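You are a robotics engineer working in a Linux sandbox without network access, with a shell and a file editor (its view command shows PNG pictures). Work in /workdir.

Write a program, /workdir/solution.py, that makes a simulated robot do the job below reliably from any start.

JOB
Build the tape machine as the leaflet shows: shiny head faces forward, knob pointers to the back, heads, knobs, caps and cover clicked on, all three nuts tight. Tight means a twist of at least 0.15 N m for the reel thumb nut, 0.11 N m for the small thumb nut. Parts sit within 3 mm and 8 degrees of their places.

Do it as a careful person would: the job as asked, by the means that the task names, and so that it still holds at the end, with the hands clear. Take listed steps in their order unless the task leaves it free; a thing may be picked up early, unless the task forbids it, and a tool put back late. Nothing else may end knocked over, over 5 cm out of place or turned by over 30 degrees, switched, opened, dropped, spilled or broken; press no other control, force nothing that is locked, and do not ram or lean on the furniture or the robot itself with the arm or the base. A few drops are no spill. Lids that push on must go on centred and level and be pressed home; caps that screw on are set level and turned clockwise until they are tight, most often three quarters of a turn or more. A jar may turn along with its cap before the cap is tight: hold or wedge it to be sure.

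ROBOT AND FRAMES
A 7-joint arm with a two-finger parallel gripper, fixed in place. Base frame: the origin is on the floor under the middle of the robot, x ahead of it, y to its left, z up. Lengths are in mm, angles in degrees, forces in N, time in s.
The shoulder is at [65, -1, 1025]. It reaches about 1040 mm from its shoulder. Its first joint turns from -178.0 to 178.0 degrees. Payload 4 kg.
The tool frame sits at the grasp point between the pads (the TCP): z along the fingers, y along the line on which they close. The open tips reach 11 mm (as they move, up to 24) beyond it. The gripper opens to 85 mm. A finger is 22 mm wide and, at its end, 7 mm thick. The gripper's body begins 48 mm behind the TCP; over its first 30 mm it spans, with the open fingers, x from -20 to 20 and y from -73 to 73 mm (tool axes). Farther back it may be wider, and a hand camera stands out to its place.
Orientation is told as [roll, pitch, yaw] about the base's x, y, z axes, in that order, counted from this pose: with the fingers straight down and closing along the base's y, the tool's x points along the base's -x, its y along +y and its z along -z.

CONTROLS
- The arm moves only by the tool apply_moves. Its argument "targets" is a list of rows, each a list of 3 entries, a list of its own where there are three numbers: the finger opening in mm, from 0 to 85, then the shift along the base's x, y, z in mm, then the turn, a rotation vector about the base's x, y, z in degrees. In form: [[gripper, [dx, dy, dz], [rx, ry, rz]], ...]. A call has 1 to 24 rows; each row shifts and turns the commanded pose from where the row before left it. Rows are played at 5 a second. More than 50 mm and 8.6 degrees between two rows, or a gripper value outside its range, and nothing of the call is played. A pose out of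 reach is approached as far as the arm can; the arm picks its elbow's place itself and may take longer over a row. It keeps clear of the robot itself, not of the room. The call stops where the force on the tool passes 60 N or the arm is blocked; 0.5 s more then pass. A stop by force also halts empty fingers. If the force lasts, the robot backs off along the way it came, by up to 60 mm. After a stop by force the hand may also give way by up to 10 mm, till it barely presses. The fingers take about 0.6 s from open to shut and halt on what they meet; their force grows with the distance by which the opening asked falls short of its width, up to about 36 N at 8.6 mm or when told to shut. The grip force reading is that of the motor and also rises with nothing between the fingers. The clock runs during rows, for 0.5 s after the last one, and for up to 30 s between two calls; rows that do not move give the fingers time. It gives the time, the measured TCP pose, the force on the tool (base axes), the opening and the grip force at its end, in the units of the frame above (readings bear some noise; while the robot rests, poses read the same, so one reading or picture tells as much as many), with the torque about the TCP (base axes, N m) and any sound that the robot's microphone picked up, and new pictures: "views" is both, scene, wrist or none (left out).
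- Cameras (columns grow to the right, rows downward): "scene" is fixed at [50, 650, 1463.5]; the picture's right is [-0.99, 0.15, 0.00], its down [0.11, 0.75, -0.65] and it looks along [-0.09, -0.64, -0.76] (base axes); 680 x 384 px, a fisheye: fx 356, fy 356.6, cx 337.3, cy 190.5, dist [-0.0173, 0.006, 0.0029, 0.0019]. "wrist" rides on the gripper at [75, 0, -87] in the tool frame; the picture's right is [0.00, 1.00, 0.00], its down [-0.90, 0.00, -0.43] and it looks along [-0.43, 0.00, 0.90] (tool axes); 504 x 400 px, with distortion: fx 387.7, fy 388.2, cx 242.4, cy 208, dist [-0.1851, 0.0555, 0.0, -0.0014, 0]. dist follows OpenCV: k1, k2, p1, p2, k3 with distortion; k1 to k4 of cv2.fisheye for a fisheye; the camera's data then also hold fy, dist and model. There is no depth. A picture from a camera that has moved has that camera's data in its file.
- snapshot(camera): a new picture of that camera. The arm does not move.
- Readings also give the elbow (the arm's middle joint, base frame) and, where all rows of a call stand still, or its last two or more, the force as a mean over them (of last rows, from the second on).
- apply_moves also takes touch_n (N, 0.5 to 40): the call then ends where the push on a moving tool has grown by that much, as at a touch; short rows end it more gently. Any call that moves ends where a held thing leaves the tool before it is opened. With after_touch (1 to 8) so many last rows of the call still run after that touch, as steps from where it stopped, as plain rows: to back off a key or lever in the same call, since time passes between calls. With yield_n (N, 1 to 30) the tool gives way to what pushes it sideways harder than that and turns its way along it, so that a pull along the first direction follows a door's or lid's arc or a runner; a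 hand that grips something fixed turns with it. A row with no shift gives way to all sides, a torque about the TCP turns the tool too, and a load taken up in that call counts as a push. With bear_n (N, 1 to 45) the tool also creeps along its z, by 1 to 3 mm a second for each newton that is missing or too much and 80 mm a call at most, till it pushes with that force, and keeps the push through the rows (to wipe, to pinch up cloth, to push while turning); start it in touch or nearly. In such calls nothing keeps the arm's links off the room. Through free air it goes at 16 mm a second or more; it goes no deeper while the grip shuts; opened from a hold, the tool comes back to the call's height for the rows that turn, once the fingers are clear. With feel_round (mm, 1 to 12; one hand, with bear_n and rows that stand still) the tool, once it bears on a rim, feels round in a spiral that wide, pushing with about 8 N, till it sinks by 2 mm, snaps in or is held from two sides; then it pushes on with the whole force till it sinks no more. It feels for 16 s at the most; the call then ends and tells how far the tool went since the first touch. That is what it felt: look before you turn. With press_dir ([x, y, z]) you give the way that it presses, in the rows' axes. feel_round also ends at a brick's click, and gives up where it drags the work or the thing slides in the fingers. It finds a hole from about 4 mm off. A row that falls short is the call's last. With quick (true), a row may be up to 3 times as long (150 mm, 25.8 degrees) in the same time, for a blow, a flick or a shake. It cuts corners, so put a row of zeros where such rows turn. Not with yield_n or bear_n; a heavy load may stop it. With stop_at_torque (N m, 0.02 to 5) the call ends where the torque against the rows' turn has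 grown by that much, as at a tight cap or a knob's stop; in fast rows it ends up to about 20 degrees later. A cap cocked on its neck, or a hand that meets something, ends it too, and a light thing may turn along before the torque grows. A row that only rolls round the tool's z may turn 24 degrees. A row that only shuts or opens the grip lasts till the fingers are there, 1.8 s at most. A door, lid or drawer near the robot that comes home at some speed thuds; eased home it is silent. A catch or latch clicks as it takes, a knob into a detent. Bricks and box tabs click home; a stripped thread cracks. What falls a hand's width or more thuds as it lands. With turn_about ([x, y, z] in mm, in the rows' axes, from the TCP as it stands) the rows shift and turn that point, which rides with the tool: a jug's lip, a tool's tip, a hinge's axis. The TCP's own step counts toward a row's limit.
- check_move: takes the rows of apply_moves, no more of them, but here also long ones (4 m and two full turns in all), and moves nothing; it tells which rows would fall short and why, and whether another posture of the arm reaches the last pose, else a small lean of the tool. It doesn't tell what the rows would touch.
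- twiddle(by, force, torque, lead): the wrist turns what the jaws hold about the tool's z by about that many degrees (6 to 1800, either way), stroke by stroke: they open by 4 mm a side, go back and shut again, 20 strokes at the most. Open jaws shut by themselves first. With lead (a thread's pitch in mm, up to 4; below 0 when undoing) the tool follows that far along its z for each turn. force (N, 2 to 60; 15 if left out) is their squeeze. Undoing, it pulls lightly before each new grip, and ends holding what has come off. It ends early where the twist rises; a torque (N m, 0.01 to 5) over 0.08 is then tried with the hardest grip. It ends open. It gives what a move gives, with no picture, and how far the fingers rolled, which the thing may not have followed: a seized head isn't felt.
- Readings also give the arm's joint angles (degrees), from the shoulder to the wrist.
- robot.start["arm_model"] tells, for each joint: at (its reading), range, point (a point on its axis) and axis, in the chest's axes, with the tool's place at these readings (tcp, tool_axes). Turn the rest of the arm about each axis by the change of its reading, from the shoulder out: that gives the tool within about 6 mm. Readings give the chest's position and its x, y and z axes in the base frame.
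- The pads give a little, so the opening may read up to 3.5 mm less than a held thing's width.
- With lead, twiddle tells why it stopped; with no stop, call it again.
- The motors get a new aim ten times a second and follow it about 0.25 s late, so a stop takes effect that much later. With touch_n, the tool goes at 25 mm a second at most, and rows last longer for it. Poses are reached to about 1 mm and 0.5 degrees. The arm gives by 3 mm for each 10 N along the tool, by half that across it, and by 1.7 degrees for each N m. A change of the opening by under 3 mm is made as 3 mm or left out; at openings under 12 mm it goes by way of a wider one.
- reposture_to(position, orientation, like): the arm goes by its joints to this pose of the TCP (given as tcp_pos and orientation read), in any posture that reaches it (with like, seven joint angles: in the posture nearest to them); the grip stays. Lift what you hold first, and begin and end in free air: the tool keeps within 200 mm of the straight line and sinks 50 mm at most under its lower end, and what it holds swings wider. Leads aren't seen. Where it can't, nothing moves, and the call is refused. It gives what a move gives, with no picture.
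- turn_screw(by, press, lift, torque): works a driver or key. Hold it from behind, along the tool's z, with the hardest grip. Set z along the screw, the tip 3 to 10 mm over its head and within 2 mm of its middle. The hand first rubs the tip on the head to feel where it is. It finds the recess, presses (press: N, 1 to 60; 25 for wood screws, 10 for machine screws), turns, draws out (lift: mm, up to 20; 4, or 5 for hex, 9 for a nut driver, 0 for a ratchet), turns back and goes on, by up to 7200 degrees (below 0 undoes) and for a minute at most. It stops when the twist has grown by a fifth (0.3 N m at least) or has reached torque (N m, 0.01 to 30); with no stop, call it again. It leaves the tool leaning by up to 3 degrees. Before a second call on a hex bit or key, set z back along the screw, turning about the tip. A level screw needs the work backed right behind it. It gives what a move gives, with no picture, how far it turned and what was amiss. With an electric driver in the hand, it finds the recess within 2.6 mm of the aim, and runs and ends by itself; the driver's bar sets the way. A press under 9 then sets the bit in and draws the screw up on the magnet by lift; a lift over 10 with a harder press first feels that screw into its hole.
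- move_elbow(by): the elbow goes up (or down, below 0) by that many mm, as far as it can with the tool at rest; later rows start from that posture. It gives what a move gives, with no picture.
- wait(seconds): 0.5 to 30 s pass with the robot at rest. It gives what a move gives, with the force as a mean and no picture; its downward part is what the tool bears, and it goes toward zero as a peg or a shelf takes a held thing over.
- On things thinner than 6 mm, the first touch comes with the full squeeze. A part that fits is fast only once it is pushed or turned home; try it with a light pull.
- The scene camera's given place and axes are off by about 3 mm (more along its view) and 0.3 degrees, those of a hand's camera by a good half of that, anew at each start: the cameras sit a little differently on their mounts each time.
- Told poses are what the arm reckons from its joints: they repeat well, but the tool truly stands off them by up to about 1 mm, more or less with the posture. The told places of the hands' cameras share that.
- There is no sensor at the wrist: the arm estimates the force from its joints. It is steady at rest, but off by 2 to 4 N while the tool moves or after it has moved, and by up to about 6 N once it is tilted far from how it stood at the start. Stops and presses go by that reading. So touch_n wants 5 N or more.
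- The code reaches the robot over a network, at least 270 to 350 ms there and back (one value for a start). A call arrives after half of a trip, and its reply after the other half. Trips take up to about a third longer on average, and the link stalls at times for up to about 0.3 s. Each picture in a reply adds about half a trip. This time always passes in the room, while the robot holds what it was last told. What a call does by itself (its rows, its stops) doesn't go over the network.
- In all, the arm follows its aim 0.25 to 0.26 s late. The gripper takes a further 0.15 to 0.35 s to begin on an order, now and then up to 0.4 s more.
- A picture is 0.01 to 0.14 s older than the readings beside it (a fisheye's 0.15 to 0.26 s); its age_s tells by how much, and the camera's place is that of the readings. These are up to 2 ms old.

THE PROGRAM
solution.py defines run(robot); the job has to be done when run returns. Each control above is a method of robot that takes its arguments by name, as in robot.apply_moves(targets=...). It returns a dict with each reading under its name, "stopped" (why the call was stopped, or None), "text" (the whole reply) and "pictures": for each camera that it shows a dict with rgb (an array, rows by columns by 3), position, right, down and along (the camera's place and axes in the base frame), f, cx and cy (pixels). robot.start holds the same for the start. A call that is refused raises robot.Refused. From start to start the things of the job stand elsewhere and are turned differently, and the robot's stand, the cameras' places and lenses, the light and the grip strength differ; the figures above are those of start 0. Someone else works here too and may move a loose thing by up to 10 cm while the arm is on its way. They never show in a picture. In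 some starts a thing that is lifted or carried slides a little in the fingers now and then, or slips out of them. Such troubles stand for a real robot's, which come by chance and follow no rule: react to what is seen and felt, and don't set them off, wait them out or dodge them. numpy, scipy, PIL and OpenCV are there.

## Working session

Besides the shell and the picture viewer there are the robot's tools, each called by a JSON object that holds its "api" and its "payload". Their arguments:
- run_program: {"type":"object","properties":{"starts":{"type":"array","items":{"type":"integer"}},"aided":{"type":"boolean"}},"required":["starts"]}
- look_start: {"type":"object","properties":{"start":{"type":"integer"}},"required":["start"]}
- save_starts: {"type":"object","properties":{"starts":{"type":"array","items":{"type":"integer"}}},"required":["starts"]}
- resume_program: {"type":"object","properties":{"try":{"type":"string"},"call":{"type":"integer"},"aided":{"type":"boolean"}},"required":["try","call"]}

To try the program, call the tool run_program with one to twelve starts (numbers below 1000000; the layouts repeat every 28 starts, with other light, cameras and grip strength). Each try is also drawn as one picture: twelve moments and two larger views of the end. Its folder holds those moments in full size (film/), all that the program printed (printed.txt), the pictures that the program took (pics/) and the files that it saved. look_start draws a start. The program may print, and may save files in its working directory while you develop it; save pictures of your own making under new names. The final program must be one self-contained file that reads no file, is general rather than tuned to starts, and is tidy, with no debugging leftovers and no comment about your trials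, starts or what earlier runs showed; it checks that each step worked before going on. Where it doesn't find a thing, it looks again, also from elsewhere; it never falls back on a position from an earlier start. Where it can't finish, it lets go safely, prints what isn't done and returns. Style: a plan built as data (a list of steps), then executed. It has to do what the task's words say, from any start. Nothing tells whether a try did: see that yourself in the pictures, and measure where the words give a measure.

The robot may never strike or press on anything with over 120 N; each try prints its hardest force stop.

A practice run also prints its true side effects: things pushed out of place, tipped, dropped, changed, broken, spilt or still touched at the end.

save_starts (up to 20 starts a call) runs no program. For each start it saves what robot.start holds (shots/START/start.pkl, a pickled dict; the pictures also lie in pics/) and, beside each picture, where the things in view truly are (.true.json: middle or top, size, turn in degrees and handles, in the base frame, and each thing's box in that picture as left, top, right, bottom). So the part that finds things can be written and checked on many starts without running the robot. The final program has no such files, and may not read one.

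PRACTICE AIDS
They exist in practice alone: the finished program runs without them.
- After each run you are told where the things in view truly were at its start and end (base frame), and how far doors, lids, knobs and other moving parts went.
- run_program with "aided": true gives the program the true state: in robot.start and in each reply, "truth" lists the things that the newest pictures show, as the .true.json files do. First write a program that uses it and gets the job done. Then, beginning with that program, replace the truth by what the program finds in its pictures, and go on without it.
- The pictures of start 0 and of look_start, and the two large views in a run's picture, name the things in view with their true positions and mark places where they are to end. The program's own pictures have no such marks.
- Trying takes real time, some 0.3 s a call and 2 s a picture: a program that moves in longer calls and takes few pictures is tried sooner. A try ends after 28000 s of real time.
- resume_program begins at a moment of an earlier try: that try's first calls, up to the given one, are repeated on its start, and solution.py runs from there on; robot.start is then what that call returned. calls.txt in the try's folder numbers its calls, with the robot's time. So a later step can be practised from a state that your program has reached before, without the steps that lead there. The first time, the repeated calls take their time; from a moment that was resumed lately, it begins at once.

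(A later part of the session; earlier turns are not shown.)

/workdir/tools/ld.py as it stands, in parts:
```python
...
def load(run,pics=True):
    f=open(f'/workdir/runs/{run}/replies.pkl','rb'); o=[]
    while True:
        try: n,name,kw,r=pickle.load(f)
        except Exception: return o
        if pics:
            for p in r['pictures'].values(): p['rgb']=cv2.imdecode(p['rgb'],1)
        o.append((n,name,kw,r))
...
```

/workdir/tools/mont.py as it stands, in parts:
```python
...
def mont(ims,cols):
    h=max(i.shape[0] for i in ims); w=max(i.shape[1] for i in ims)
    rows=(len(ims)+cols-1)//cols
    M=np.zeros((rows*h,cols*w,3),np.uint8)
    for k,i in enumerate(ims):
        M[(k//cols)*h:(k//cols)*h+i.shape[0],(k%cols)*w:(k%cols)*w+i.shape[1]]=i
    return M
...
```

```bash
cd /workdir; for f in ld.py lg.py nt.sh seg.sh sv.py st.py pk.py rp.py ih.py ed.py chk.py mont.py; do echo "### $f"; cat tools/$f; done; ls runs | tr '\n' ' '; ls runs/017_start2803; df -h . | tail -1
```

```text
### ld.py
import pickle,glob,sys,os
os.environ.setdefault('OMP_NUM_THREADS','1')
exec(''.join(open(f).read() for f in sorted(glob.glob('/workdir/src/*.py'))))
sys.path.insert(0,'/workdir/tools'); from mont import mont
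np.set_printoptions(suppress=True,precision=2,linewidth=200)
def load(run,pics=True):
    f=open(f'/workdir/runs/{run}/replies.pkl','rb'); o=[]
    while True:
        try: n,name,kw,r=pickle.load(f)
        except Exception: return o
        if pics:
            for p in r['pictures'].values(): p['rgb']=cv2.imdecode(p['rgb'],1)
        o.append((n,name,kw,r))
def crop(v,outline,frame,size=230,half=None,draw=True):
    u=v.project(carry(frame,outline[:,:3])); c=(u.max(0)+u.min(0))/2; h=half or (u.max(0)-u.min(0)).max()*.8
    s=size/2/h; M=np.array([[s,0,size/2-s*c[0]],[0,s,size/2-s*c[1]]])
    im=cv2.warpAffine(np.ascontiguousarray(v.told['rgb'][...,::-1]),M,(size,size),flags=cv2.INTER_CUBIC)
    im=(255*(im/255.)**.7).astype(np.uint8)
    if draw:
        for p in (u-c)*s+size/2: cv2.circle(im,tuple((p*16).astype(int).tolist()),12,(0,255,0),-1,cv2.LINE_AA,4)
    return im
### lg.py
import sys,re
# compact view of a calls.log: lg.py RUN [regex]
pat=sys.argv[2] if len(sys.argv)>2 else None
for l in open(f'/workdir/runs/{sys.argv[1]}/calls.log'):
    l=l.rstrip().replace('the force on the tool changed by as much as was asked; the commanded pose now lies on the rows line,as far along as the tool got','TOUCH')
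    if pat is None or re.search(pat,l): print(l)
### nt.sh
#!/bin/bash
# notes of a run, one line per step
grep '^##' /workdir/runs/$1/calls.log | sed 's/## //' | tr '\n' ';' | sed 's/step /\n/g; s/  */ /g; s/\[ /[/g; s/ \]/]/g' | grep -E "${2:-.}" | sed "s/ 0\.\]/]/g; s/ -0\.\]/]/g" | cut -c1-${3:-420}; echo
### seg.sh
#!/bin/bash
# seg.sh RUN from to : compact calls
awk -v a=$2 -v b=$3 '/^[0-9]/{n=$1} n>=a&&n<=b' /workdir/runs/$1/calls.log | sed 's/stopped in row [0-9]*: the force on the tool changed by as much.*/TOUCH/; s/d: \[0,0,0\],//; s/ mv / /; s/; the commanded pose.*//' | cut -c1-${4:-215}
### sv.py
exec(open('/workdir/tools/ld.py').read())
run=sys.argv[1]
R=load(run)
ims=[r['pictures']['wrist']['rgb'][...,::-1] for n,name,kw,r in R if 'wrist' in r['pictures']]
a,b=(int(x) for x in sys.argv[2].split(':')) if len(sys.argv)>2 else (0,len(ims))
ims=[cv2.resize(np.ascontiguousarray(i),None,fx=.8,fy=.8,interpolation=cv2.INTER_AREA) for i in ims[a:b]]
for k,i in enumerate(ims): cv2.putText(i,str(k+a),(3,14),0,.5,(0,255,255),1)
cv2.imwrite('/workdir/v/a.png',mont(ims,3 if len(ims)<10 else 4))
### st.py
exec(open('/workdir/tools/ld.py').read())
BY={k.name:k for k in KINDS}
class Fake:
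    start={'tcp_pos':[400,0,1000],'orientation':[0,0,180],'gripper_width':85,'joint angles':[0]*7}
def state(run):
    s=pickle.load(open(f'/workdir/runs/{run}/state.pkl','rb')); S=Builder(Fake); S.tone=s['tone']; S.arm.lens[:]=s['lens']
    S.bench=Bench(s['deck'],s['leaflet'],s['bare'],[Part(BY[n],f,c) for n,f,c in s['loose']]); return S
def draw(B,sc=.35):
    im=np.zeros((int(1900*sc),int(1300*sc),3),np.uint8); px=lambda p:(int((p[0]+200)*sc),int((950-p[1])*sc))
    for p in BENCH_PLACES[B.bare]: cv2.circle(im,px(p),2,(40,80,40),-1)
    for p in B.obstacles(): cv2.circle(im,px(p),0,(255,255,255),-1)
    for p in B.loose: cv2.putText(im,p.kind.name[:3]+'%d'%(100*p.score),px(place_of(p.frame)+(10,0,0)),0,.33,(0,255,255),1)
    cv2.circle(im,px(SHOULDER),int(716*sc),(0,0,255),1); return im
def feas(S):
    o=[]
    for st in PLAN:
        c=[p for p in S.bench.loose if p.kind is st.kind]
        if c:
            p=max(c,key=lambda p:p.score)
            try:
                g,ok=S.choose_grip(p,st)
                if not ok: e=Rotation.from_matrix(g.hand[:3,:3]).as_euler('xyz',degrees=True); o.append(f'{p.kind.name[:10]} r{distance_out(place_of(p.frame)):.0f} lean{e[1]:.0f} roll{e[0]:.0f} skew{g.skew} x{g.hand[0,3]:.0f}'.replace(' roll0','').replace(' skew0.0',''))
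            except Trouble: o.append(f'NO {p.kind.name} r{distance_out(place_of(p.frame)):.0f}')
            S.bench.loose.remove(p)
        else: o.append('missing '+st.kind.name)
        O=S.bench.obstacles()
        if min(S.seating(st,S.bench.seat(st),g,O)[0] for g in grip_choices(st.kind)[0][:4 if st.kind.flats else 1 if not st.kind.symmetry else 36])==np.inf: o.append(f'NOSEAT {st}')
        if st.kind.fit=='screw':
            m=min(clearance(S.bench.seat(st)@st.kind.hold(t),st.kind.width()+8,O) for t in range(0,360,15))
            if m<0.5: o.append(f'swing {st} {m:.0f}')
        S.bench.built.append(st)
    return o
if __name__=='__main__':
    ims=[]
    for run in sys.argv[1:]:
        S=state(run); im=draw(S.bench); cv2.putText(im,run,(3,14),0,.5,(255,255,0),1); ims.append(im); print(run,feas(S))
    cv2.imwrite('/workdir/v/a.png',mont(ims,min(3,len(ims))))
### pk.py
exec(open('/workdir/tools/st.py').read().split("if __name__")[0])
def marks(run):
    "call number before each note: list of (step text, tag, n)"
    o=[];n=0;st=''
    for l in open(f'/workdir/runs/{run}/calls.log'):
        if l.startswith('## step'): st=l[3:].strip()
        elif l.startswith('## '): o.append((st,l.split()[1],n))
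        else: n=int(l.split()[0])
    return o
def centre(r,box=(130,130,370,370),size=240):
    im=np.ascontiguousarray(r['pictures']['wrist']['rgb'][box[1]:box[3],box[0]:box[2],::-1]); im=cv2.resize(im,(size,size),interpolation=cv2.INTER_CUBIC)
    return (255*(im/255.)**.75).astype(np.uint8)
### rp.py
exec(open('/workdir/tools/st.py').read().split("if __name__")[0])
class Replay:
    def __init__(s,run): s.R=load(run); s.start=s.R[0][3]; s.i=0
    def __getattr__(s,name):
        def f(**kw): s.i+=1; assert s.R[s.i][1]==name; return s.R[s.i][3]
        return f
if __name__=='__main__':
  for run in sys.argv[1:]:
    r=Replay(run); S=Builder(r); S.take_stock(); B=S.bench
    T={(t['name'],tuple(t['centre'])) for x in r.R for t in x[3].get('truth') or [] if t['name'] in BY}
    pickle.dump(dict(lens=S.arm.lens,tone=S.tone,deck=B.deck,leaflet=B.leaflet,bare=B.bare,loose=[(p.kind.name,p.frame,p.score) for p in B.loose]),open(f'/workdir/runs/{run}/state.pkl','wb'))
    hit=lambda n,c,p:p.kind.name==n and length(place_of(p.frame)[:2]-c[:2])<7
    print(run,len(T),'leaflet',B.leaflet is not None,'missed',[(n,c[:2]) for n,c in T if not any(hit(n,c,p) for p in B.loose)],'false',[(p.kind.name,place_of(p.frame)[:2].round(),round(p.score,2)) for p in B.loose if not any(hit(n,c,p) for n,c in T)])
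    print('    ',feas(S),flush=True)
### ih.py
exec(open('/workdir/tools/pk.py').read())
import re
def vec(l,i=0): return np.array(re.findall(r'\[(.*?)\]',l)[i].split(),float)
def build(runs):
    D=[]
    for run in runs:
        R=load(run); lens=pickle.load(open(f'/workdir/runs/{run}/state.pkl','rb'))['lens']; n=0; e=None
        for l in open(f'/workdir/runs/{run}/calls.log'):
            if l.startswith('## step'): kind=[s.kind for s in PLAN if str(s)==l[3:].strip()][0]; e=None
            elif l.startswith('## low'): low=n
            elif l.startswith('## held'): e=dict(run=run,kind=kind.name,held=vec(l),lens=lens,low=R[low][3],slide=0)
            elif l.startswith('## slide') and e:
                e['slide']+=float(l.split()[2])
                if 'carry' not in e: e['carry']=R[n][3]; e['n']=n
            elif l.startswith('## at') and e: e['at']=vec(l)
            elif l.startswith('## result') and e and 'at' in e:
                e['result']=R[n][3]; e['ok']=float(l.split()[-1])>.38
                e['true']=e['held']-(*e['at'][:2],0); D.append(e); e=None
            elif l[0]!='#': n=int(l.split()[0])
    for e in D:
        for k in('low','carry','result'): e[k]={**e[k],'pictures':{'wrist':{**e[k]['pictures']['wrist'],'rgb':cv2.imencode('.png',e[k]['pictures']['wrist']['rgb'])[1]}}}
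    pickle.dump(D,open('/workdir/dev/inhand.pkl','wb')); print(len(D))
def get():
    D=pickle.load(open('/workdir/dev/inhand.pkl','rb')); return [e for e in D if e['ok']]
def vw(e,k):
    r=e[k]; return View({**r,'pictures':{'wrist':{**r['pictures']['wrist'],'rgb':cv2.imdecode(r['pictures']['wrist']['rgb'],1)}}},e['lens'])
### ed.py
def sub(f,*pairs):
    import glob
    p=glob.glob(f'/workdir/src/{f}*.py')[0]; s=open(p).read()
    for a,b in zip(pairs[::2],pairs[1::2]):
        if isinstance(a,tuple):
            i=s.index(a[0]); j=s.index(a[1],i+1) if a[1] else len(s); s=s[:i]+b+s[j:]
        else:
            assert s.count(a)==1,(s.count(a),a); s=s.replace(a,b)
    open(p,'w').write(s)
### chk.py
import ast,builtins,sys,symtable
src=open('/workdir/solution.py').read(); top=symtable.symtable(src,'s','exec')
known={s.get_name() for s in top.get_symbols() if s.is_assigned() or s.is_imported()}|set(dir(builtins)); used=set()
def walk(t):
    for s in t.get_symbols():
        if s.is_referenced() and (s.is_global() or t is top):
            used.add(s.get_name())
            if s.get_name() not in known: print('UNDEFINED',s.get_name(),'in',t.get_name())
    for c in t.get_children(): walk(c)
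walk(top)
tree=ast.parse(src); attrs={n.attr for n in ast.walk(tree) if isinstance(n,ast.Attribute)}
defs={n.name for n in ast.walk(tree) if isinstance(n,ast.FunctionDef)}|{n.attr for n in ast.walk(tree) if isinstance(n,ast.Attribute) and isinstance(n.ctx,ast.Store)}|{n.target.id for n in ast.walk(tree) if isinstance(n,ast.AnnAssign)}
for n in ast.walk(tree):
    if isinstance(n,ast.Attribute):
        v=n.value; o=v.id if isinstance(v,ast.Name) else v.attr if isinstance(v,ast.Attribute) else None
        if o in('self','arm','bench','kind','step','part','view','grip','S','A','load') and n.attr not in defs: print('NO ATTR',o,n.attr,n.lineno)
if len(sys.argv)>1: print('unused:',sorted((known-set(dir(builtins))-used)|{d for d in defs if d not in attrs and d not in used and not d.startswith('__')}))
### mont.py
import pickle,numpy as np,cv2,sys
def mont(ims,cols):
    h=max(i.shape[0] for i in ims); w=max(i.shape[1] for i in ims)
    rows=(len(ims)+cols-1)//cols
    M=np.zeros((rows*h,cols*w,3),np.uint8)
    for k,i in enumerate(ims):
        M[(k//cols)*h:(k//cols)*h+i.shape[0],(k%cols)*w:(k%cols)*w+i.shape[1]]=i
    return M
if __name__=='__main__':
    out=sys.argv[1]; cols=int(sys.argv[2]); sc=float(sys.argv[3])
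    ims=[]
    for f in sys.argv[4:]:
        i=cv2.imread(f); i=cv2.resize(i,None,fx=sc,fy=sc,interpolation=cv2.INTER_AREA if sc<1 else cv2.INTER_CUBIC)
        cv2.putText(i,'/'.join(f.split('/')[-3::2])[-28:],(3,12),0,0.4,(0,255,255),1)
        ims.append(i)
    cv2.imwrite(out,mont(ims,cols))
002_start1 004_start11 005_start11 005_start5 006_start11 007_start11 008_start0 008_start1 008_start2 008_start3 008_start4 008_start5 008_start6 008_start7 008_start8 008_start9 009_start0 010_start0 010_start13 011_start0 011_start13 012_start0 012_start13 013_start13 014_start13 015_start13 016_start2801 016_start2802 016_start2803 016_start2804 016_start2805 016_start2806 016_start2807 016_start2808 016_start2809 016_start2810 016_start2811 016_start2812 017_start2801 017_start2802 017_start2803 017_start2804 017_start2805 017_start2806 017_start2807 017_start2808 017_start2809 017_start2810 017_start2811 017_start2812 calls.log
calls.txt
drop557.pkl
film
film.png
pics
printed.txt
replies.pkl
solution.py
state.pkl
state0.pkl
state1.pkl
state10.pkl
state11.pkl
state12.pkl
state13.pkl
state14.pkl
state15.pkl
state16.pkl
state17.pkl
state2.pkl
state3.pkl
state4.pkl
state5.pkl
state6.pkl
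state7.pkl
state8.pkl
state9.pkl
/dev/vda        252G  2.7G   79G   4% /
```

```bash
cd /workdir; for s in 2802 2803 2807 2809 2810 2811; do echo "== $s"; cat runs/017_start$s/printed.txt | cut -c1-200; done
```

```text
== 2802
step 2, erase head call 46 the erase head could not be taken up
step 2, erase head call 91 the erase head could not be taken up
step 2, erase head call 136 the erase head could not be taken up
step 4, rubber pinch roller call 289 the rubber pinch roller is no longer there
step 7, right reel platter call 433 the part slipped out of the fingers
   left at [331.67 695.58 870.21] [-142.03  177.21   72.24]
   lies {'centre': [382.0, 692.0, 745.0], 'yaw': -166.0, 'tilt': 0} [-104.2   210.59  -52.98]
step 8, empty reel call 501 the part slipped out of the fingers
   left at [601.5  339.35 765.1 ] [301.15 119.86 -32.87]
   lies {'centre': [597.0, 336.0, 752.0], 'yaw': -57.0, 'tilt': 0} [300.39 114.3  -45.98]
step 9, left reel thumb nut call 532 the part slipped out of the fingers
   left at [411.66 618.4  765.1 ] [-30.92 180.14 -32.88]
   lies {'centre': [412.0, 620.0, 747.0], 'yaw': -147.0, 'tilt': 0} [-31.83 181.5  -50.98]
cpu 262 built 17
== 2803
step 3, level knob call 168 the level knob could not be taken up
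step 3, level knob call 209 the level knob could not be taken up
step 3, level knob call 251 the level knob could not be taken up
step 6, head cover call 407 the part has shifted in the fingers
step 9, right reel thumb nut call 556 the part slipped out of the fingers
   left at [475.83 557.28 866.49] [ 21.66 166.86  68.43]
   lies {'centre': [426.0, 609.0, 747.0], 'yaw': 11.0, 'tilt': 0} [-50.16 166.82 -51.06]
cpu 271 built 17
== 2807
step 3, level knob call 163 the level knob could not be taken up
   left at [ 120.29 -649.24  740.29] [-361.67  -60.42  -57.89]
   lies {'centre': [120.0, -651.0, 749.0], 'yaw': 177.0, 'tilt': 0} [-363.15  -61.43  -49.18]
step 3, level knob call 198 the level knob could not be taken up
step 3, level knob call 228 the level knob could not be taken up
step 5, right roller cap call 336 the roller cap is no longer there
step 6, head cover call 372 the part slipped out of the fingers
   left at [ 494.96 -178.46  870.2 ] [237.49  -5.54  72.02]
   skipped
step 8, full reel call 432 the part has shifted in the fingers
step 8, full reel call 441 something is in the way of the fingers
step 8, full reel call 469 the full reel could not be taken up
step 8, empty reel call 504 the empty reel could not be taken up
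   left at [ 170.35 -621.77  762.84] [-307.21  -77.59  -35.34]
   lies {'centre': [173.0, -619.0, 772.0], 'yaw': -161.0, 'tilt': 25} [-303.38  -77.59  -26.18]
   skipped
cpu 266 built 14
== 2809
step 3, level knob call 159 the level knob could not be taken up
step 3, level knob call 202 the level knob could not be taken up
step 3, level knob call 243 the level knob could not be taken up
step 7, right reel platter call 431 the part slipped out of the fingers
   left at [555.13 113.54 821.75] [75.66 44.55 23.66]
   lies {'centre': [553.0, 113.0, 805.0], 'yaw': -173.0, 'tilt': 0} [76.11 42.4   6.91]
   skipped
cpu 217 built 16
== 2810
step 2, playback head call 104 the playback head does not go home
   left at [326.71 318.1  800.6 ] [ 32.71 -50.7    2.58]
   skipped
step 3, level knob call 162 the level knob does not sit right
   left at [228.17 363.86 804.55] [-69.42 -87.78   6.53]
   lies {'centre': [226.0, 365.0, 809.0], 'yaw': -30.0, 'tilt': 0} [-71.75 -88.5   10.97]
   skipped
step 5, small thumb nut call 256 no small thumb nut is to be seen
step 5, small thumb nut call 290 no small thumb nut is to be seen
step 5, small thumb nut call 326 no small thumb nut is to be seen
step 5, right roller cap call 375 the roller cap does not sit right
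   left at [398.19 268.86 816.55] [118.11 -35.17  18.52]
   lies {'centre': [408.0, 248.0, 805.0], 'yaw': 149.0, 'tilt': 177} [139.78 -43.03   6.97]
   skipped
cpu 286 built 14
== 2811
step 2, record head call 79 the record head does not sit right
   left at [404.38 -29.52 796.74] [  0.02 -50.49  -1.27]
   lies {'centre': [408.0, -51.0, 808.0], 'yaw': -89.0, 'tilt': 0} [ 21.5  -46.88  10.  ]
   skipped
step 3, speed knob call 152 the speed knob does not sit right
   left at [366.54  87.75 799.7 ] [-117.27  -88.28    1.7 ]
   lies {'centre': [367.0, 88.0, 809.0], 'yaw': -73.0, 'tilt': 0} [-117.52  -87.82   11.  ]
   skipped
step 5, right roller cap call 282 the roller cap is no longer there
step 6, head cover call 337 the head cover could not be taken up
step 6, head cover call 376 the head cover could not be taken up
step 6, head cover call 413 the head cover could not be taken up
step 8, full reel call 453 the part slipped out of the fingers
   left at [569.01 331.84 777.2 ] [-361.27  114.29  -20.8 ]
   lies {'centre': [570.0, 339.0, 752.0], 'yaw': -137.0, 'tilt': 0} [-368.43  115.29  -46.  ]
cpu 225 built 15
```

View /workdir/runs/017_start2804/film.png

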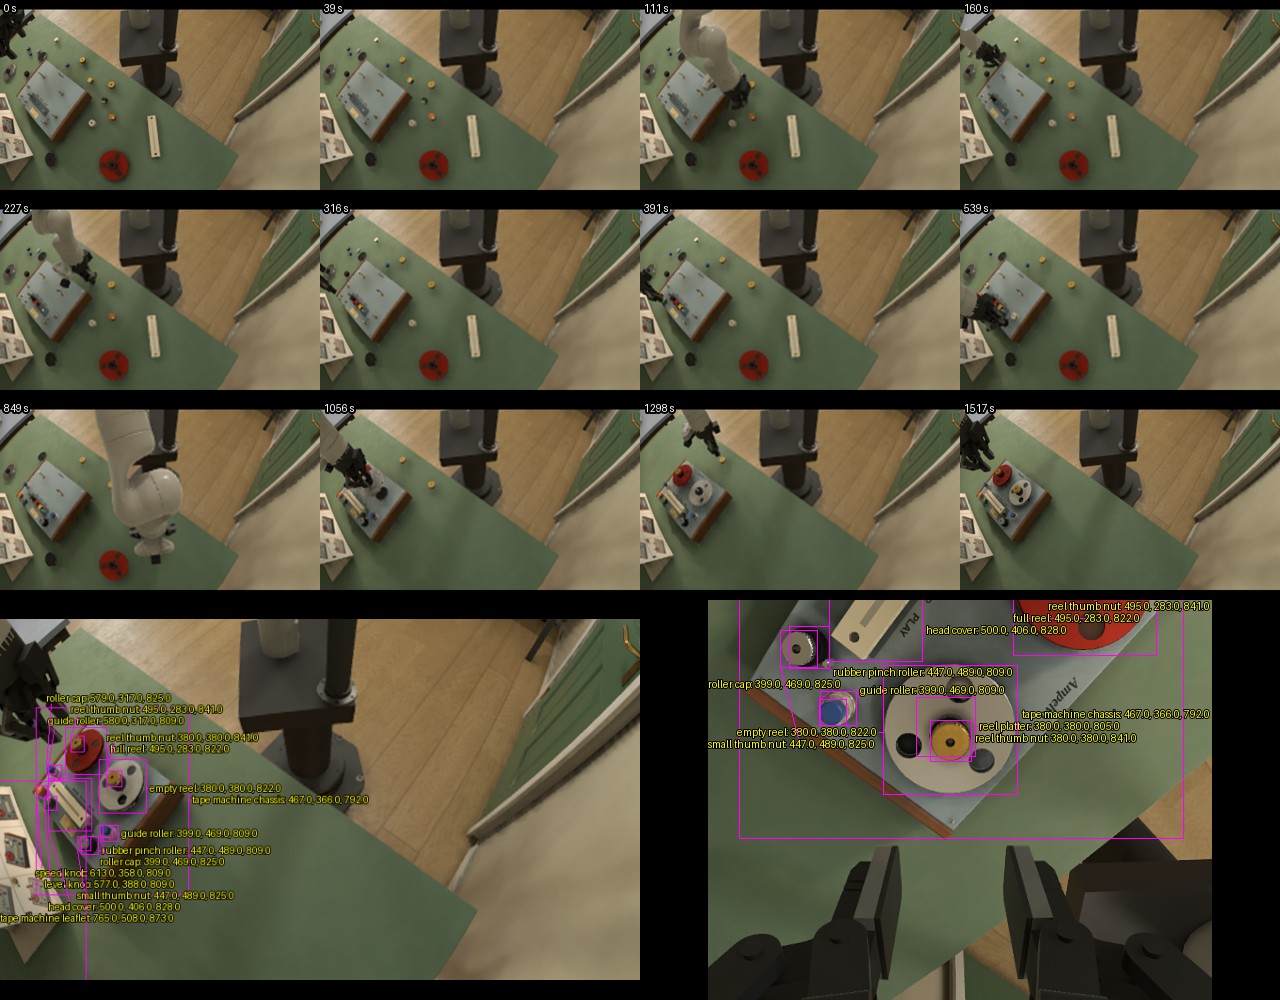

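```bash
cd /workdir; tools/seg.sh 017_start2803 128 146 150; tools/seg.sh 017_start2802 17 30 150; cat > /tmp/a.py <<'E'
exec(open('/workdir/tools/pk.py').read())
ims=[]
for run,a,b in (('017_start2803',128,168),('017_start2807',125,163),('017_start2809',120,159),('017_start2802',17,46)):
    R=load(run); k=0
    for n,name,kw,r in R[a:b]:
        if 'wrist' in r['pictures'] and k<4 and n>a+(b-a)//2:
            i=np.ascontiguousarray(r['pictures']['wrist']['rgb'][...,::-1]); i=cv2.resize(i,None,fx=.7,fy=.7,interpolation=cv2.INTER_AREA); cv2.putText(i,f'{run[-4:]} {n}',(3,14),0,.5,(0,255,255),1); ims.append(i); k+=1
cv2.imwrite('/workdir/v/a.png',mont(ims,4))
E
python3 /tmp/a.py
```

```text
128 t325.7 {bear_n: 16,g: 0.0,n: 6} -> [195.7,481.4,836.8] [0.0,0.4,-156.8] F[-0.3,-5.2,15.1] w21.6 ff37.4 
129 t327.9 {bear_n: 24,g: 0.0,n: 6} -> [196.0,481.7,836.2] [-0.2,0.6,-156.8] F[-0.4,-6.0,24.2] w21.6 ff36.6 
## in grip False [0.65 1.25 8.35]
130 t329.9 {bear_n: 2,g: 0.0,n: 6} -> [194.9,481.4,835.3] [-0.1,0.1,-156.8] F[-1.0,1.4,1.2] w21.6 ff36.7 
131 t331.9 {g: 29.6,n: 3} -> [194.9,481.4,834.3] [-0.1,0.1,-156.8] F[-0.1,0.3,1.4] w30.1 ff0.0 
132 t332.9 {d: [0.0,0.0,29.1],g: 29.6,n: 1} -> [195.3,481.0,863.9] [-0.1,0.2,-156.8] F[0.2,0.0,-1.2] w30.1 ff0.1 
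133 t335.0 {g: 0.0,n: 3} -> [195.2,480.8,863.3] [-0.1,0.1,-156.8] F[0.1,0.0,-1.4] w0.0 ff29.4 
134 t336.2 {d: [-0.0,0.8,-12.9],g: 0.0,n: 2} -> [195.1,482.9,851.1] [-0.1,0.1,-156.8] F[-0.5,0.1,-0.1] w0.0 ff29.9 
135 t338.3 {touch_n: 6,d: [0.1,-1.3,-13.7],g: 0.0,n: 7} -> [194.7,481.6,842.9] [0.4,-0.1,-156.7] F[0.2,-0.6,1.4] w0.0 ff26.9 TOUCH
136 t340.5 {bear_n: 24,g: 0.0,n: 6} -> [194.7,481.8,841.4] [0.2,0.1,-156.7] F[-1.3,-5.4,23.4] w0.0 ff27.2 heard: snap
137 t342.4 {bear_n: 6,g: 0.0,n: 5} -> [194.8,481.6,841.5] [0.3,0.0,-156.7] F[0.2,-1.3,6.4] w0.0 ff26.8 
## press 0.14 True
138 t343.5 {d: [0.0,0.0,24.0],g: 0.0,n: 1} -> [195.5,481.0,862.8] [0.3,-0.1,-156.7] F[0.4,0.1,-0.6] w0.0 ff29.3 
139 t345.1 {d: [-0.3,0.6,15.8],g: 30.0,n: 3} -> [194.8,482.1,879.0] [0.2,0.1,-156.7] F[-0.4,1.0,-1.1] w30.1 ff0.0 PIC 
## result [-0.15 -0.99  0.  ] 0.4 0.52
## step 3, level knob
140 t348.2 {d: [4.7,-112.6,-52.3],g: 30.0,n: 8} -> [199.6,369.1,825.8] [-0.2,-0.2,-152.5] F[-0.2,-0.5,0.6] w30.1 ff0.0 PIC 
141 t352.0 {d: [5.9,16.2,115.0],g: 85.0,n: 10} -> [205.9,385.6,941.0] [0.1,12.1,-110.8] F[-0.4,0.6,-1.1] w85.1 ff0.0 PIC 
142 t355.8 {d: [-0.0,0.0,159.0],g: 30.0,n: 4} -> [205.5,385.2,1100.5] [-0.2,0.2,-110.8] F[-0.8,0.6,0.7] w30.1 ff0.0 
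143 t360.2 reposture_to {position: [201.55454516179148,374.1153709005263,1100.0],orientation: [0,0,np.float64(-110.72520756891981)],like: [np.float64(
144 t362.9 {d: [-1.8,-4.5,-273.3],g: 30.0,n: 9} -> [199.4,369.4,826.6] [0.1,0.2,-145.7] F[0.3,0.4,0.6] w30.1 ff0.0 PIC 
145 t366.7 {d: [6.3,16.2,114.2],g: 85.0,n: 9} -> [206.0,386.2,941.3] [0.2,11.8,-110.9] F[-0.3,0.1,-0.7] w85.1 ff0.0 PIC 
146 t371.7 {d: [-6.1,-17.1,-114.6],g: 30.0,n: 9} -> [199.8,368.1,825.9] [-0.1,0.1,-146.2] F[-0.4,-0.6,0.8] w30.1 ff0.0 PIC 
17 t60.1 {d: [25.6,104.6,22.6],g: 85.0,n: 14} -> [324.8,522.0,953.6] [0.2,-10.0,-117.5] F[0.4,-0.8,0.5] w85.0 ff0.1 PIC 
18 t63.6 {d: [-62.7,-92.4,-62.0],g: 85.0,n: 12} -> [261.9,429.0,891.5] [-0.2,0.0,-47.9] F[-1.2,0.8,-0.8] w85.0 ff0.0 PIC 
19 t66.8 {d: [-23.6,16.0,90.4],g: 85.0,n: 11} -> [238.4,445.5,982.2] [0.0,0.2,12.7] F[-0.3,-1.2,-0.1] w85.0 ff0.0 PIC 
## step 2, erase head
20 t102.3 {d: [-343.5,177.5,-156.9],g: 27.0,n: 22} -> [-104.9,623.2,825.9] [-0.1,0.0,-128.3] F[-1.3,0.1,-0.1] w26.9 ff0.0 PIC 
21 t106.4 {d: [-6.6,17.7,114.9],g: 85.0,n: 11} -> [-111.9,640.3,941.0] [0.0,11.7,-75.3] F[0.0,-0.5,-1.5] w85.0 ff0.1 PIC 
22 t111.1 {d: [7.1,-17.7,-115.7],g: 27.0,n: 11} -> [-103.9,622.7,825.1] [0.1,0.0,-127.0] F[-0.5,0.3,-0.2] w26.9 ff0.1 PIC 
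23 t115.2 {d: [-7.3,17.7,115.7],g: 85.0,n: 11} -> [-111.6,641.4,940.8] [-0.2,12.3,-75.1] F[-1.7,-1.6,-0.6] w85.0 ff0.1 PIC 
24 t120.1 {d: [6.6,-18.8,-115.5],g: 27.0,n: 11} -> [-104.5,621.7,825.1] [0.0,-0.3,-127.6] F[-1.0,0.1,-0.6] w27.6 ff0.0 PIC 
25 t124.2 {d: [-6.9,18.8,115.7],g: 85.0,n: 11} -> [-112.0,640.8,940.9] [0.3,12.2,-74.9] F[-0.2,-1.2,-0.1] w85.0 ff0.2 PIC 
26 t128.8 {d: [7.0,-18.2,-115.6],g: 27.0,n: 11} -> [-104.6,622.6,824.3] [-0.1,0.1,-128.0] F[-1.3,-1.7,-0.5] w27.3 ff0.0 PIC 
27 t132.9 {d: [-6.8,17.9,116.5],g: 85.0,n: 11} -> [-112.2,640.6,941.7] [0.2,11.8,-75.2] F[-0.1,-0.9,-0.4] w85.0 ff0.1 PIC 
28 t137.6 {d: [7.4,-17.9,-116.4],g: 27.0,n: 11} -> [-104.6,622.5,824.2] [-0.2,0.1,-127.2] F[-0.7,-0.5,-0.9] w27.6 ff0.0 PIC 
29 t141.8 {d: [-6.6,18.1,116.6],g: 85.0,n: 11} -> [-110.6,641.1,940.8] [0.1,12.0,-75.2] F[-1.9,-0.7,-1.2] w84.7 ff0.2 PIC 
30 t146.5 {d: [5.7,-18.5,-115.5],g: 27.0,n: 11} -> [-105.2,622.8,825.6] [-0.1,0.0,-127.8] F[-0.9,-1.0,-0.5] w27.3 ff0.1 PIC 
```

View /workdir/v/a.png

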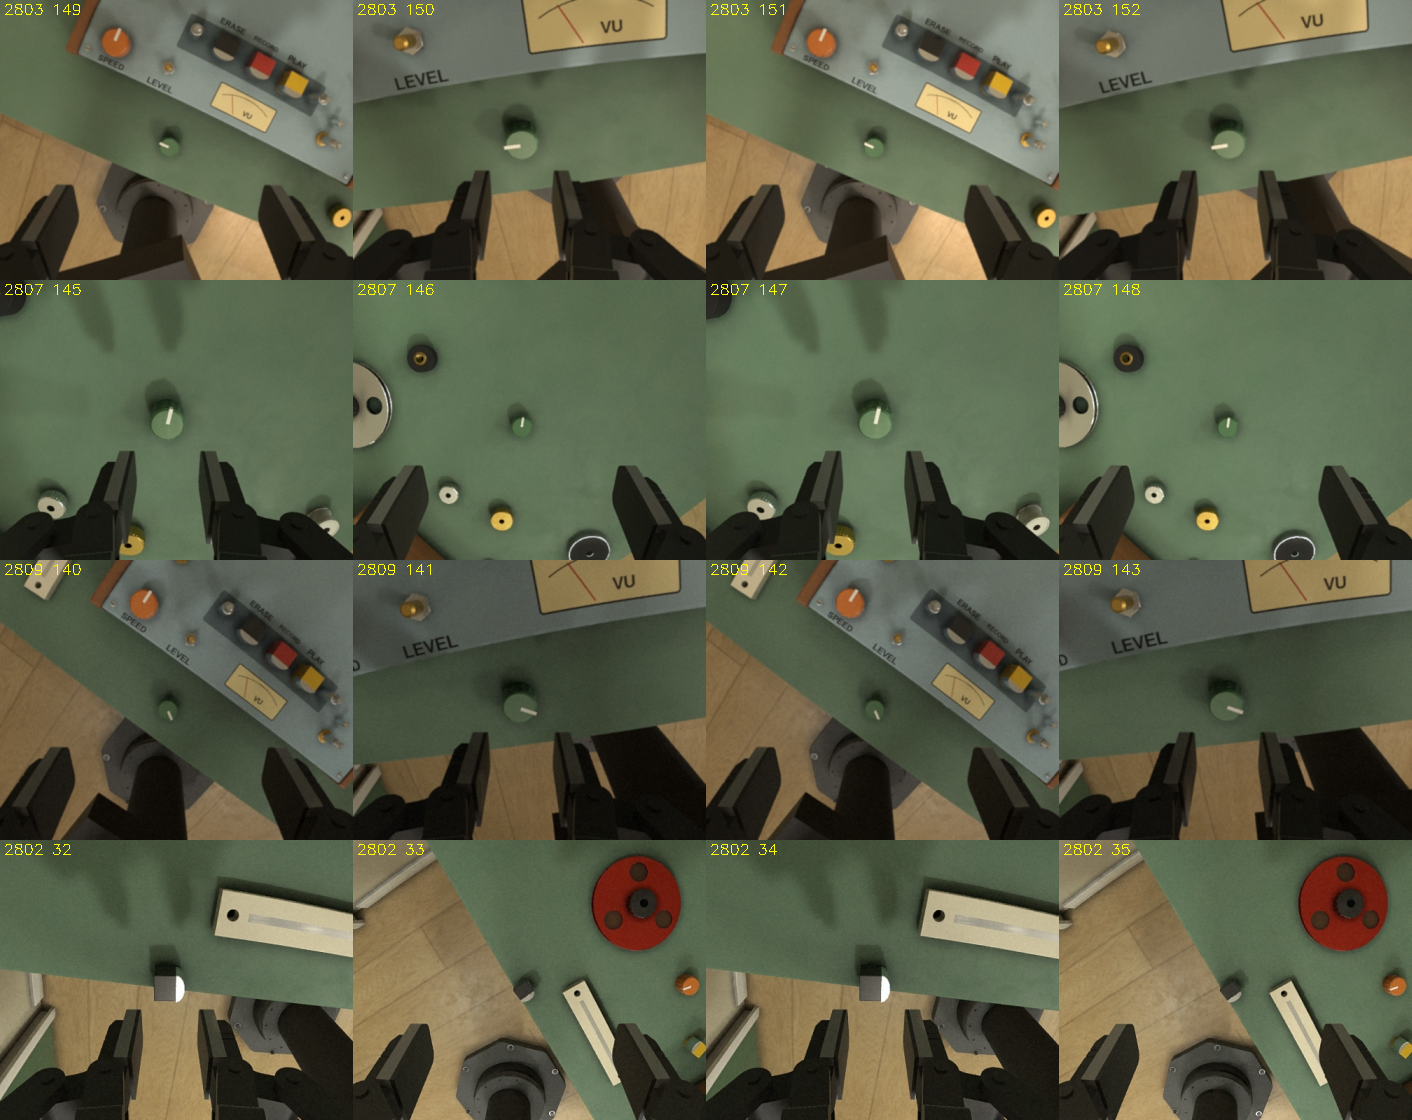

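```bash
cd /workdir; tools/seg.sh 017_start2807 360 374 170; echo; tools/seg.sh 017_start2807 421 450 150; echo; tools/seg.sh 017_start2811 300 322 150; cat > /tmp/a.py <<'E'
exec(open('/workdir/tools/pk.py').read())
ims=[]
for run,a,b,m in (('017_start2807',373,380,4),('017_start2807',421,442,4),('017_start2811',300,325,4),('017_start2802',289,290,1),('017_start2807',336,337,1),('017_start2811',282,283,1),('017_start2803',407,408,1)):
    R=load(run); k=0
    for n,name,kw,r in R[a:b]:
        if 'wrist' in r['pictures'] and k<m:
            i=np.ascontiguousarray(r['pictures']['wrist']['rgb'][...,::-1]); i=cv2.resize(i,None,fx=.7,fy=.7,interpolation=cv2.INTER_AREA); cv2.putText(i,f'{run[-4:]} {n}',(3,14),0,.5,(0,255,255),1); ims.append(i); k+=1
cv2.imwrite('/workdir/v/a.png',mont(ims,4))
E
python3 /tmp/a.py
```

```text
360 t1132.0 {bear_n: 8,g: 0.0,n: 6} -> [433.8,-285.3,854.1] [-0.1,-0.2,96.0] F[-0.9,3.2,7.7] w0.0 ff35.7 
361 t1133.9 {bear_n: 6,g: 0.0,n: 5} -> [433.9,-285.4,854.1] [-0.1,-0.2,96.0] F[-0.4,2.8,5.7] w0.0 ff35.2 
## press -0.88 True
362 t1135.0 {d: [0.0,0.0,24.0],g: 0.0,n: 1} -> [433.2,-284.9,874.6] [0.0,-0.3,96.0] F[0.5,-0.8,-0.7] w0.0 ff34.1 
363 t1136.5 {d: [0.5,-0.1,14.6],g: 26.0,n: 3} -> [434.6,-285.2,889.5] [0.1,0.3,96.0] F[-1.3,0.5,-0.6] w25.8 ff0.0 PIC 
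## result [ 0.14 -0.08  0.  ] 0.0 0.49
## step 6, head cover
364 t1139.7 {d: [82.9,246.8,-3.2],g: 36.0,n: 10} -> [517.3,-38.6,886.2] [-0.2,-0.1,139.8] F[0.6,1.1,-0.3] w36.1 ff0.0 PIC 
365 t1142.4 {d: [-0.7,0.2,-75.9],g: 36.0,n: 2} -> [517.0,-38.9,810.3] [-0.2,-0.2,139.8] F[0.8,1.5,0.5] w36.1 ff0.1 
366 t1145.0 {touch_n: 10,d: [-0.4,0.5,-42.0],g: 36.0,n: 5} -> [516.4,-37.9,768.1] [0.3,0.1,139.8] F[0.9,0.5,-0.2] w36.1 ff0.1 
367 t1146.4 {d: [0.2,-0.5,-2.8],g: 36.0,n: 3} -> [516.7,-37.9,765.0] [0.3,0.1,139.8] F[0.7,1.3,1.0] w36.1 ff0.1 PIC 
## low [ 0.16 -0.35  0.  ] 0.8
368 t1147.9 {d: [0.1,-0.8,0.3],g: 36.0,n: 2} -> [516.4,-39.1,766.3] [-0.2,-0.1,139.3] F[-0.9,1.3,0.0] w36.1 ff0.0 
369 t1149.2 {d: [0.4,0.4,-1.0],g: 36.0,n: 2} -> [516.7,-38.8,764.9] [-0.2,-0.1,139.8] F[-0.3,0.5,0.3] w36.1 ff0.0 
370 t1151.3 {g: 0.0,n: 3} -> [516.7,-38.8,764.9] [-0.2,-0.2,139.8] F[-0.3,0.6,0.3] w28.1 ff44.7 
## held [ -0.12   0.   -24.9 ] -0.03 28.1
371 t1152.7 {d: [0.0,0.0,25.0],g: 0.0,n: 2} -> [517.3,-38.4,790.0] [-0.2,-0.1,139.8] F[0.9,0.9,-0.2] w28.1 ff44.6 
372 t1155.0 {d: [-152.9,-343.7,105.1],g: 0.0,n: 17} -> [494.9,-178.4,895.1] [-0.1,-0.1,105.0] F[0.2,2.1,0.3] w0.0 ff36.1 PIC heard: thud | stopped in row 8: the held thin
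## TROUBLE 372 the part slipped out of the fingers
373 t1156.4 {d: [0.0,0.0,50.0],g: 0.0,n: 2} -> [494.2,-178.9,945.3] [-0.1,-0.1,105.0] F[-1.2,1.6,0.5] w0.0 ff35.5 
374 t1159.1 {d: [16.4,-6.0,-4.5],g: 85.0,n: 9} -> [511.1,-184.6,941.2] [0.1,12.1,157.7] F[0.0,0.8,-1.5] w84.7 ff0.0 PIC 

421 t1274.2 {g: 36.5,n: 3} -> [587.8,-158.9,791.3] [0.1,5.8,149.0] F[-0.1,0.1,-0.8] w36.9 ff0.0 
422 t1276.0 {d: [0.0,0.0,45.0],g: 36.5,n: 1} -> [587.5,-159.4,835.4] [0.1,5.8,149.0] F[-1.2,0.4,-0.1] w36.9 ff0.0 
423 t1278.3 {d: [2.5,-0.6,43.8],g: 38.0,n: 6} -> [589.8,-159.3,879.6] [0.0,0.5,149.0] F[-0.6,0.2,0.4] w36.9 ff0.0 PIC 
424 t1281.2 {d: [0.1,-1.3,-55.4],g: 38.0,n: 2} -> [590.2,-160.9,824.2] [0.0,-0.5,160.0] F[-1.0,1.3,0.2] w36.9 ff0.1 
425 t1283.8 {touch_n: 10,d: [-0.3,0.3,-42.0],g: 38.0,n: 5} -> [589.5,-160.2,783.2] [-0.1,0.0,159.9] F[1.8,0.7,3.0] w36.9 ff0.5 
426 t1285.3 {d: [0.4,-0.4,-4.0],g: 38.0,n: 3} -> [590.3,-161.3,782.5] [0.2,0.1,159.9] F[-0.4,0.3,8.7] w37.2 ff0.9 PIC 
## low [1.31 0.83 0.  ] 0.36
427 t1286.8 {d: [0.9,1.5,-3.3],g: 38.0,n: 2} -> [590.6,-161.0,782.1] [0.5,0.0,159.9] F[-3.6,-0.5,13.4] w37.6 ff2.7 
428 t1288.1 {d: [0.6,1.2,-2.9],g: 38.0,n: 2} -> [592.3,-161.2,781.4] [0.0,0.3,160.0] F[-2.8,-1.4,17.2] w38.4 ff4.6 
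429 t1289.4 {d: [-1.1,1.4,-2.2],g: 38.0,n: 2} -> [592.5,-161.0,781.2] [0.0,0.2,159.9] F[-1.5,-1.3,18.8] w38.4 ff5.4 
430 t1291.5 {g: 0.0,n: 3} -> [594.9,-158.1,782.8] [-0.2,0.5,160.2] F[0.8,-0.1,18.1] w30.4 ff42.0 
## held [  3.3    0.   -42.76] 2.96 30.4
431 t1293.5 {d: [0.0,0.0,25.0],g: 0.0,n: 2} -> [590.2,-156.0,796.3] [-0.9,-0.2,160.3] F[-1.1,0.6,-0.6] w30.0 ff40.5 
432 t1298.9 {d: [-349.7,-216.0,130.6],g: 0.0,n: 18} -> [240.8,-372.2,925.4] [0.4,0.2,56.4] F[0.5,1.3,-1.9] w30.0 ff40.8 PIC 
## slide 0.0 -0.25 0.23 0.24 fit [ 0.24 -0.14  0.  ] 0.0 0.24
## TROUBLE 432 the part has shifted in the fingers
433 t1300.5 {d: [0.0,0.0,50.0],g: 0.0,n: 2} -> [240.1,-372.6,976.4] [0.4,0.2,56.4] F[-0.1,0.7,-1.3] w30.0 ff41.5 
434 t1303.6 {d: [-82.7,-279.5,-158.6],g: 0.0,n: 10} -> [157.7,-652.1,817.2] [-0.4,-0.3,39.0] F[-0.6,0.9,-2.6] w30.0 ff41.1 
435 t1304.8 {d: [-0.3,0.0,-22.4],g: 0.0,n: 1} -> [157.6,-652.0,795.8] [0.0,0.0,39.0] F[-0.1,1.1,-2.3] w30.0 ff40.6 
436 t1306.6 {touch_n: 6,d: [-0.2,-0.1,-18.0],g: 0.0,n: 10} -> [157.6,-651.7,793.4] [0.1,0.0,39.0] F[0.7,1.4,-0.5] w30.0 ff40.1 TOUCH
437 t1308.5 {g: 38.0,n: 3} -> [157.7,-651.7,793.5] [0.1,0.0,39.0] F[0.7,1.2,-0.6] w38.0 ff0.1 
438 t1309.6 {d: [0.0,0.0,45.0],g: 38.0,n: 1} -> [157.7,-651.3,837.8] [0.0,0.1,39.0] F[0.6,1.1,-0.4] w38.0 ff0.0 
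439 t1311.8 {d: [2.3,1.3,41.4],g: 38.0,n: 6} -> [159.5,-650.6,879.8] [0.2,-0.2,38.5] F[-2.0,0.8,-0.2] w38.0 ff0.0 PIC 
440 t1314.3 {d: [-2.9,-0.8,-55.6],g: 38.0,n: 2} -> [157.3,-651.9,824.0] [0.0,0.1,40.1] F[-1.2,1.2,0.5] w38.0 ff0.0 
441 t1317.2 {touch_n: 10,d: [-0.7,0.5,-41.8],g: 38.0,n: 5} -> [156.2,-651.2,789.9] [0.1,0.2,40.0] F[0.7,1.7,1.2] w38.0 ff0.2 TOUCH
## TROUBLE 441 something is in the way of the fingers
442 t1318.5 {d: [0.0,0.0,50.0],g: 38.0,n: 2} -> [156.0,-650.7,839.5] [0.0,0.2,40.0] F[0.0,-0.5,-1.8] w38.0 ff0.0 
443 t1320.8 {d: [0.6,-0.7,39.7],g: 38.0,n: 6} -> [157.0,-652.1,879.4] [0.2,-0.2,40.0] F[-0.1,1.2,0.7] w38.0 ff0.0 PIC 
444 t1325.1 {d: [2.1,-16.1,61.4],g: 85.0,n: 11} -> [159.0,-667.9,940.4] [-0.1,12.1,98.5] F[-0.3,-0.1,-1.3] w84.7 ff0.0 PIC 
445 t1329.0 {d: [-1.9,17.3,-61.2],g: 38.0,n: 5} -> [156.8,-650.1,879.2] [-0.2,0.0,99.8] F[-0.5,1.9,1.2] w38.0 ff0.1 PIC 
446 t1332.5 {d: [2.8,-17.2,61.6],g: 85.0,n: 5} -> [160.3,-667.3,940.9] [0.2,11.8,98.8] F[-1.1,0.3,-1.4] w85.1 ff0.1 PIC 
447 t1336.2 {d: [-3.0,16.6,-61.7],g: 38.0,n: 5} -> [156.9,-651.1,879.1] [0.0,0.4,99.9] F[-0.5,-0.6,-0.2] w38.4 ff0.2 PIC 
448 t1339.6 {d: [2.9,-16.3,61.7],g: 85.0,n: 5} -> [160.0,-666.8,941.2] [0.1,11.8,98.5] F[-0.6,-0.4,0.2] w85.1 ff0.0 PIC 
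449 t1343.5 {d: [-2.8,16.3,-62.0],g: 38.0,n: 5} -> [157.7,-651.3,878.8] [0.1,0.0,99.8] F[-0.5,0.9,-0.4] w38.4 ff0.0 PIC 
450 t1347.0 {d: [2.0,-15.9,62.0],g: 85.0,n: 5} -> [159.4,-666.6,941.1] [-0.2,12.0,98.8] F[-0.4,1.0,-2.1] w85.1 ff0.1 PIC 

300 t894.9 {d: [0.0,0.0,31.2],g: 26.0,n: 1} -> [419.3,-148.0,877.8] [0.1,-0.1,110.1] F[1.7,2.7,1.2] w25.9 ff0.0 
301 t896.7 {g: 0.0,n: 3} -> [419.2,-147.9,877.6] [0.1,-0.1,110.1] F[1.3,2.5,1.0] w0.0 ff29.4 
302 t897.9 {d: [0.2,0.5,-13.8],g: 0.0,n: 2} -> [420.0,-147.2,863.1] [0.1,-0.2,110.1] F[0.6,-0.4,1.3] w0.0 ff29.3 
303 t900.1 {touch_n: 6,d: [-0.6,-0.2,-12.3],g: 0.0,n: 7} -> [418.5,-147.0,854.0] [0.1,-0.1,110.1] F[1.2,0.2,2.9] w0.0 ff26.9 TOUCH
304 t902.2 {bear_n: 8,g: 0.0,n: 6} -> [418.7,-147.0,854.0] [0.1,-0.1,110.1] F[0.3,0.6,7.1] w0.0 ff26.9 
305 t904.0 {bear_n: 6,g: 0.0,n: 5} -> [418.7,-147.0,854.0] [0.1,-0.1,110.1] F[0.4,0.5,6.8] w0.0 ff26.5 
## press -0.81 True
306 t905.0 {d: [0.0,0.0,24.0],g: 0.0,n: 1} -> [419.0,-147.2,877.1] [-0.1,0.0,110.0] F[2.9,0.7,0.5] w0.0 ff29.5 
307 t906.4 {d: [0.4,-0.2,11.9],g: 26.0,n: 3} -> [419.1,-147.0,888.0] [-0.1,0.0,110.0] F[2.2,1.2,-0.8] w25.9 ff0.0 PIC 
## result [-0.12  0.6   0.  ] 0.0 0.5
## step 6, head cover
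308 t916.5 {d: [-96.3,160.6,8.6],g: 40.0,n: 24} -> [323.2,13.3,897.9] [-0.1,12.8,-71.0] F[2.1,0.6,0.6] w40.0 ff0.1 
309 t918.6 {d: [-23.3,17.3,0.3],g: 40.0,n: 6} -> [299.9,31.4,898.2] [0.1,15.2,-39.8] F[3.5,-0.3,3.1] w40.0 ff0.1 PIC 
310 t930.8 {d: [1.9,22.8,-2.1],g: 40.0,n: 24} -> [301.8,54.3,896.8] [12.5,21.1,165.1] F[2.1,-2.1,0.3] w40.0 ff0.2 
311 t933.8 {d: [0.1,5.5,-0.5],g: 40.0,n: 11} -> [301.8,60.1,896.4] [0.1,45.0,120.2] F[2.3,-1.1,-0.1] w40.0 ff0.1 PIC 
312 t946.3 {d: [-0.9,-17.6,0.3],g: 40.0,n: 24} -> [301.4,42.3,895.5] [-3.2,25.9,-116.0] F[-0.6,0.5,1.5] w40.0 ff0.1 
313 t950.2 {d: [-1.5,-12.9,0.2],g: 40.0,n: 15} -> [299.9,29.2,896.0] [-0.1,14.9,-20.3] F[2.3,2.5,1.7] w40.0 ff0.1 PIC 
314 t957.1 {g: 0.0,n: 3} -> [299.8,29.2,896.0] [-0.1,14.9,-20.3] F[2.3,2.6,1.6] w0.0 ff29.8 
315 t958.7 {d: [-0.3,2.2,-110.2],g: 0.0,n: 4} -> [299.2,30.7,785.9] [0.3,14.9,-40.0] F[0.8,0.1,0.7] w0.0 ff30.2 
316 t960.9 {touch_n: 6,d: [0.3,0.7,-13.1],g: 0.0,n: 7} -> [299.9,31.6,777.0] [0.1,15.1,-40.0] F[2.1,0.9,4.1] w0.0 ff29.9 TOUCH
317 t966.0 {bear_n: 8,press_dir: [0,0,-1],d: [-20.0,100.0,0.0],g: 0.0,n: 21} -> [278.7,130.8,776.7] [0.0,14.9,-40.0] F[3.0,-2.6,7.8] w0.0 ff27.0 
318 t967.1 {d: [0.0,0.0,45.0],g: 0.0,n: 1} -> [278.5,132.3,819.7] [0.1,15.0,-40.0] F[0.6,0.3,1.9] w0.0 ff29.8 
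319 t971.6 {d: [6.0,6.3,68.0],g: 36.0,n: 16} -> [283.8,138.9,887.3] [-0.5,-42.1,-98.3] F[1.4,2.5,2.3] w36.0 ff0.1 PIC 
320 t976.7 {d: [13.8,-2.0,53.5],g: 85.0,n: 13} -> [298.2,136.7,940.9] [0.2,12.2,-150.2] F[3.0,-0.7,0.1] w85.1 ff0.0 PIC 
321 t981.7 {d: [-15.6,0.9,-53.2],g: 36.0,n: 13} -> [281.5,137.5,887.5] [0.2,-41.9,-98.5] F[0.5,-2.0,0.2] w36.4 ff0.0 PIC 
322 t986.6 {d: [14.2,-1.5,53.3],g: 85.0,n: 13} -> [295.8,136.6,941.3] [-0.5,11.8,-149.8] F[2.7,0.4,-1.0] w85.1 ff0.1 PIC 
```

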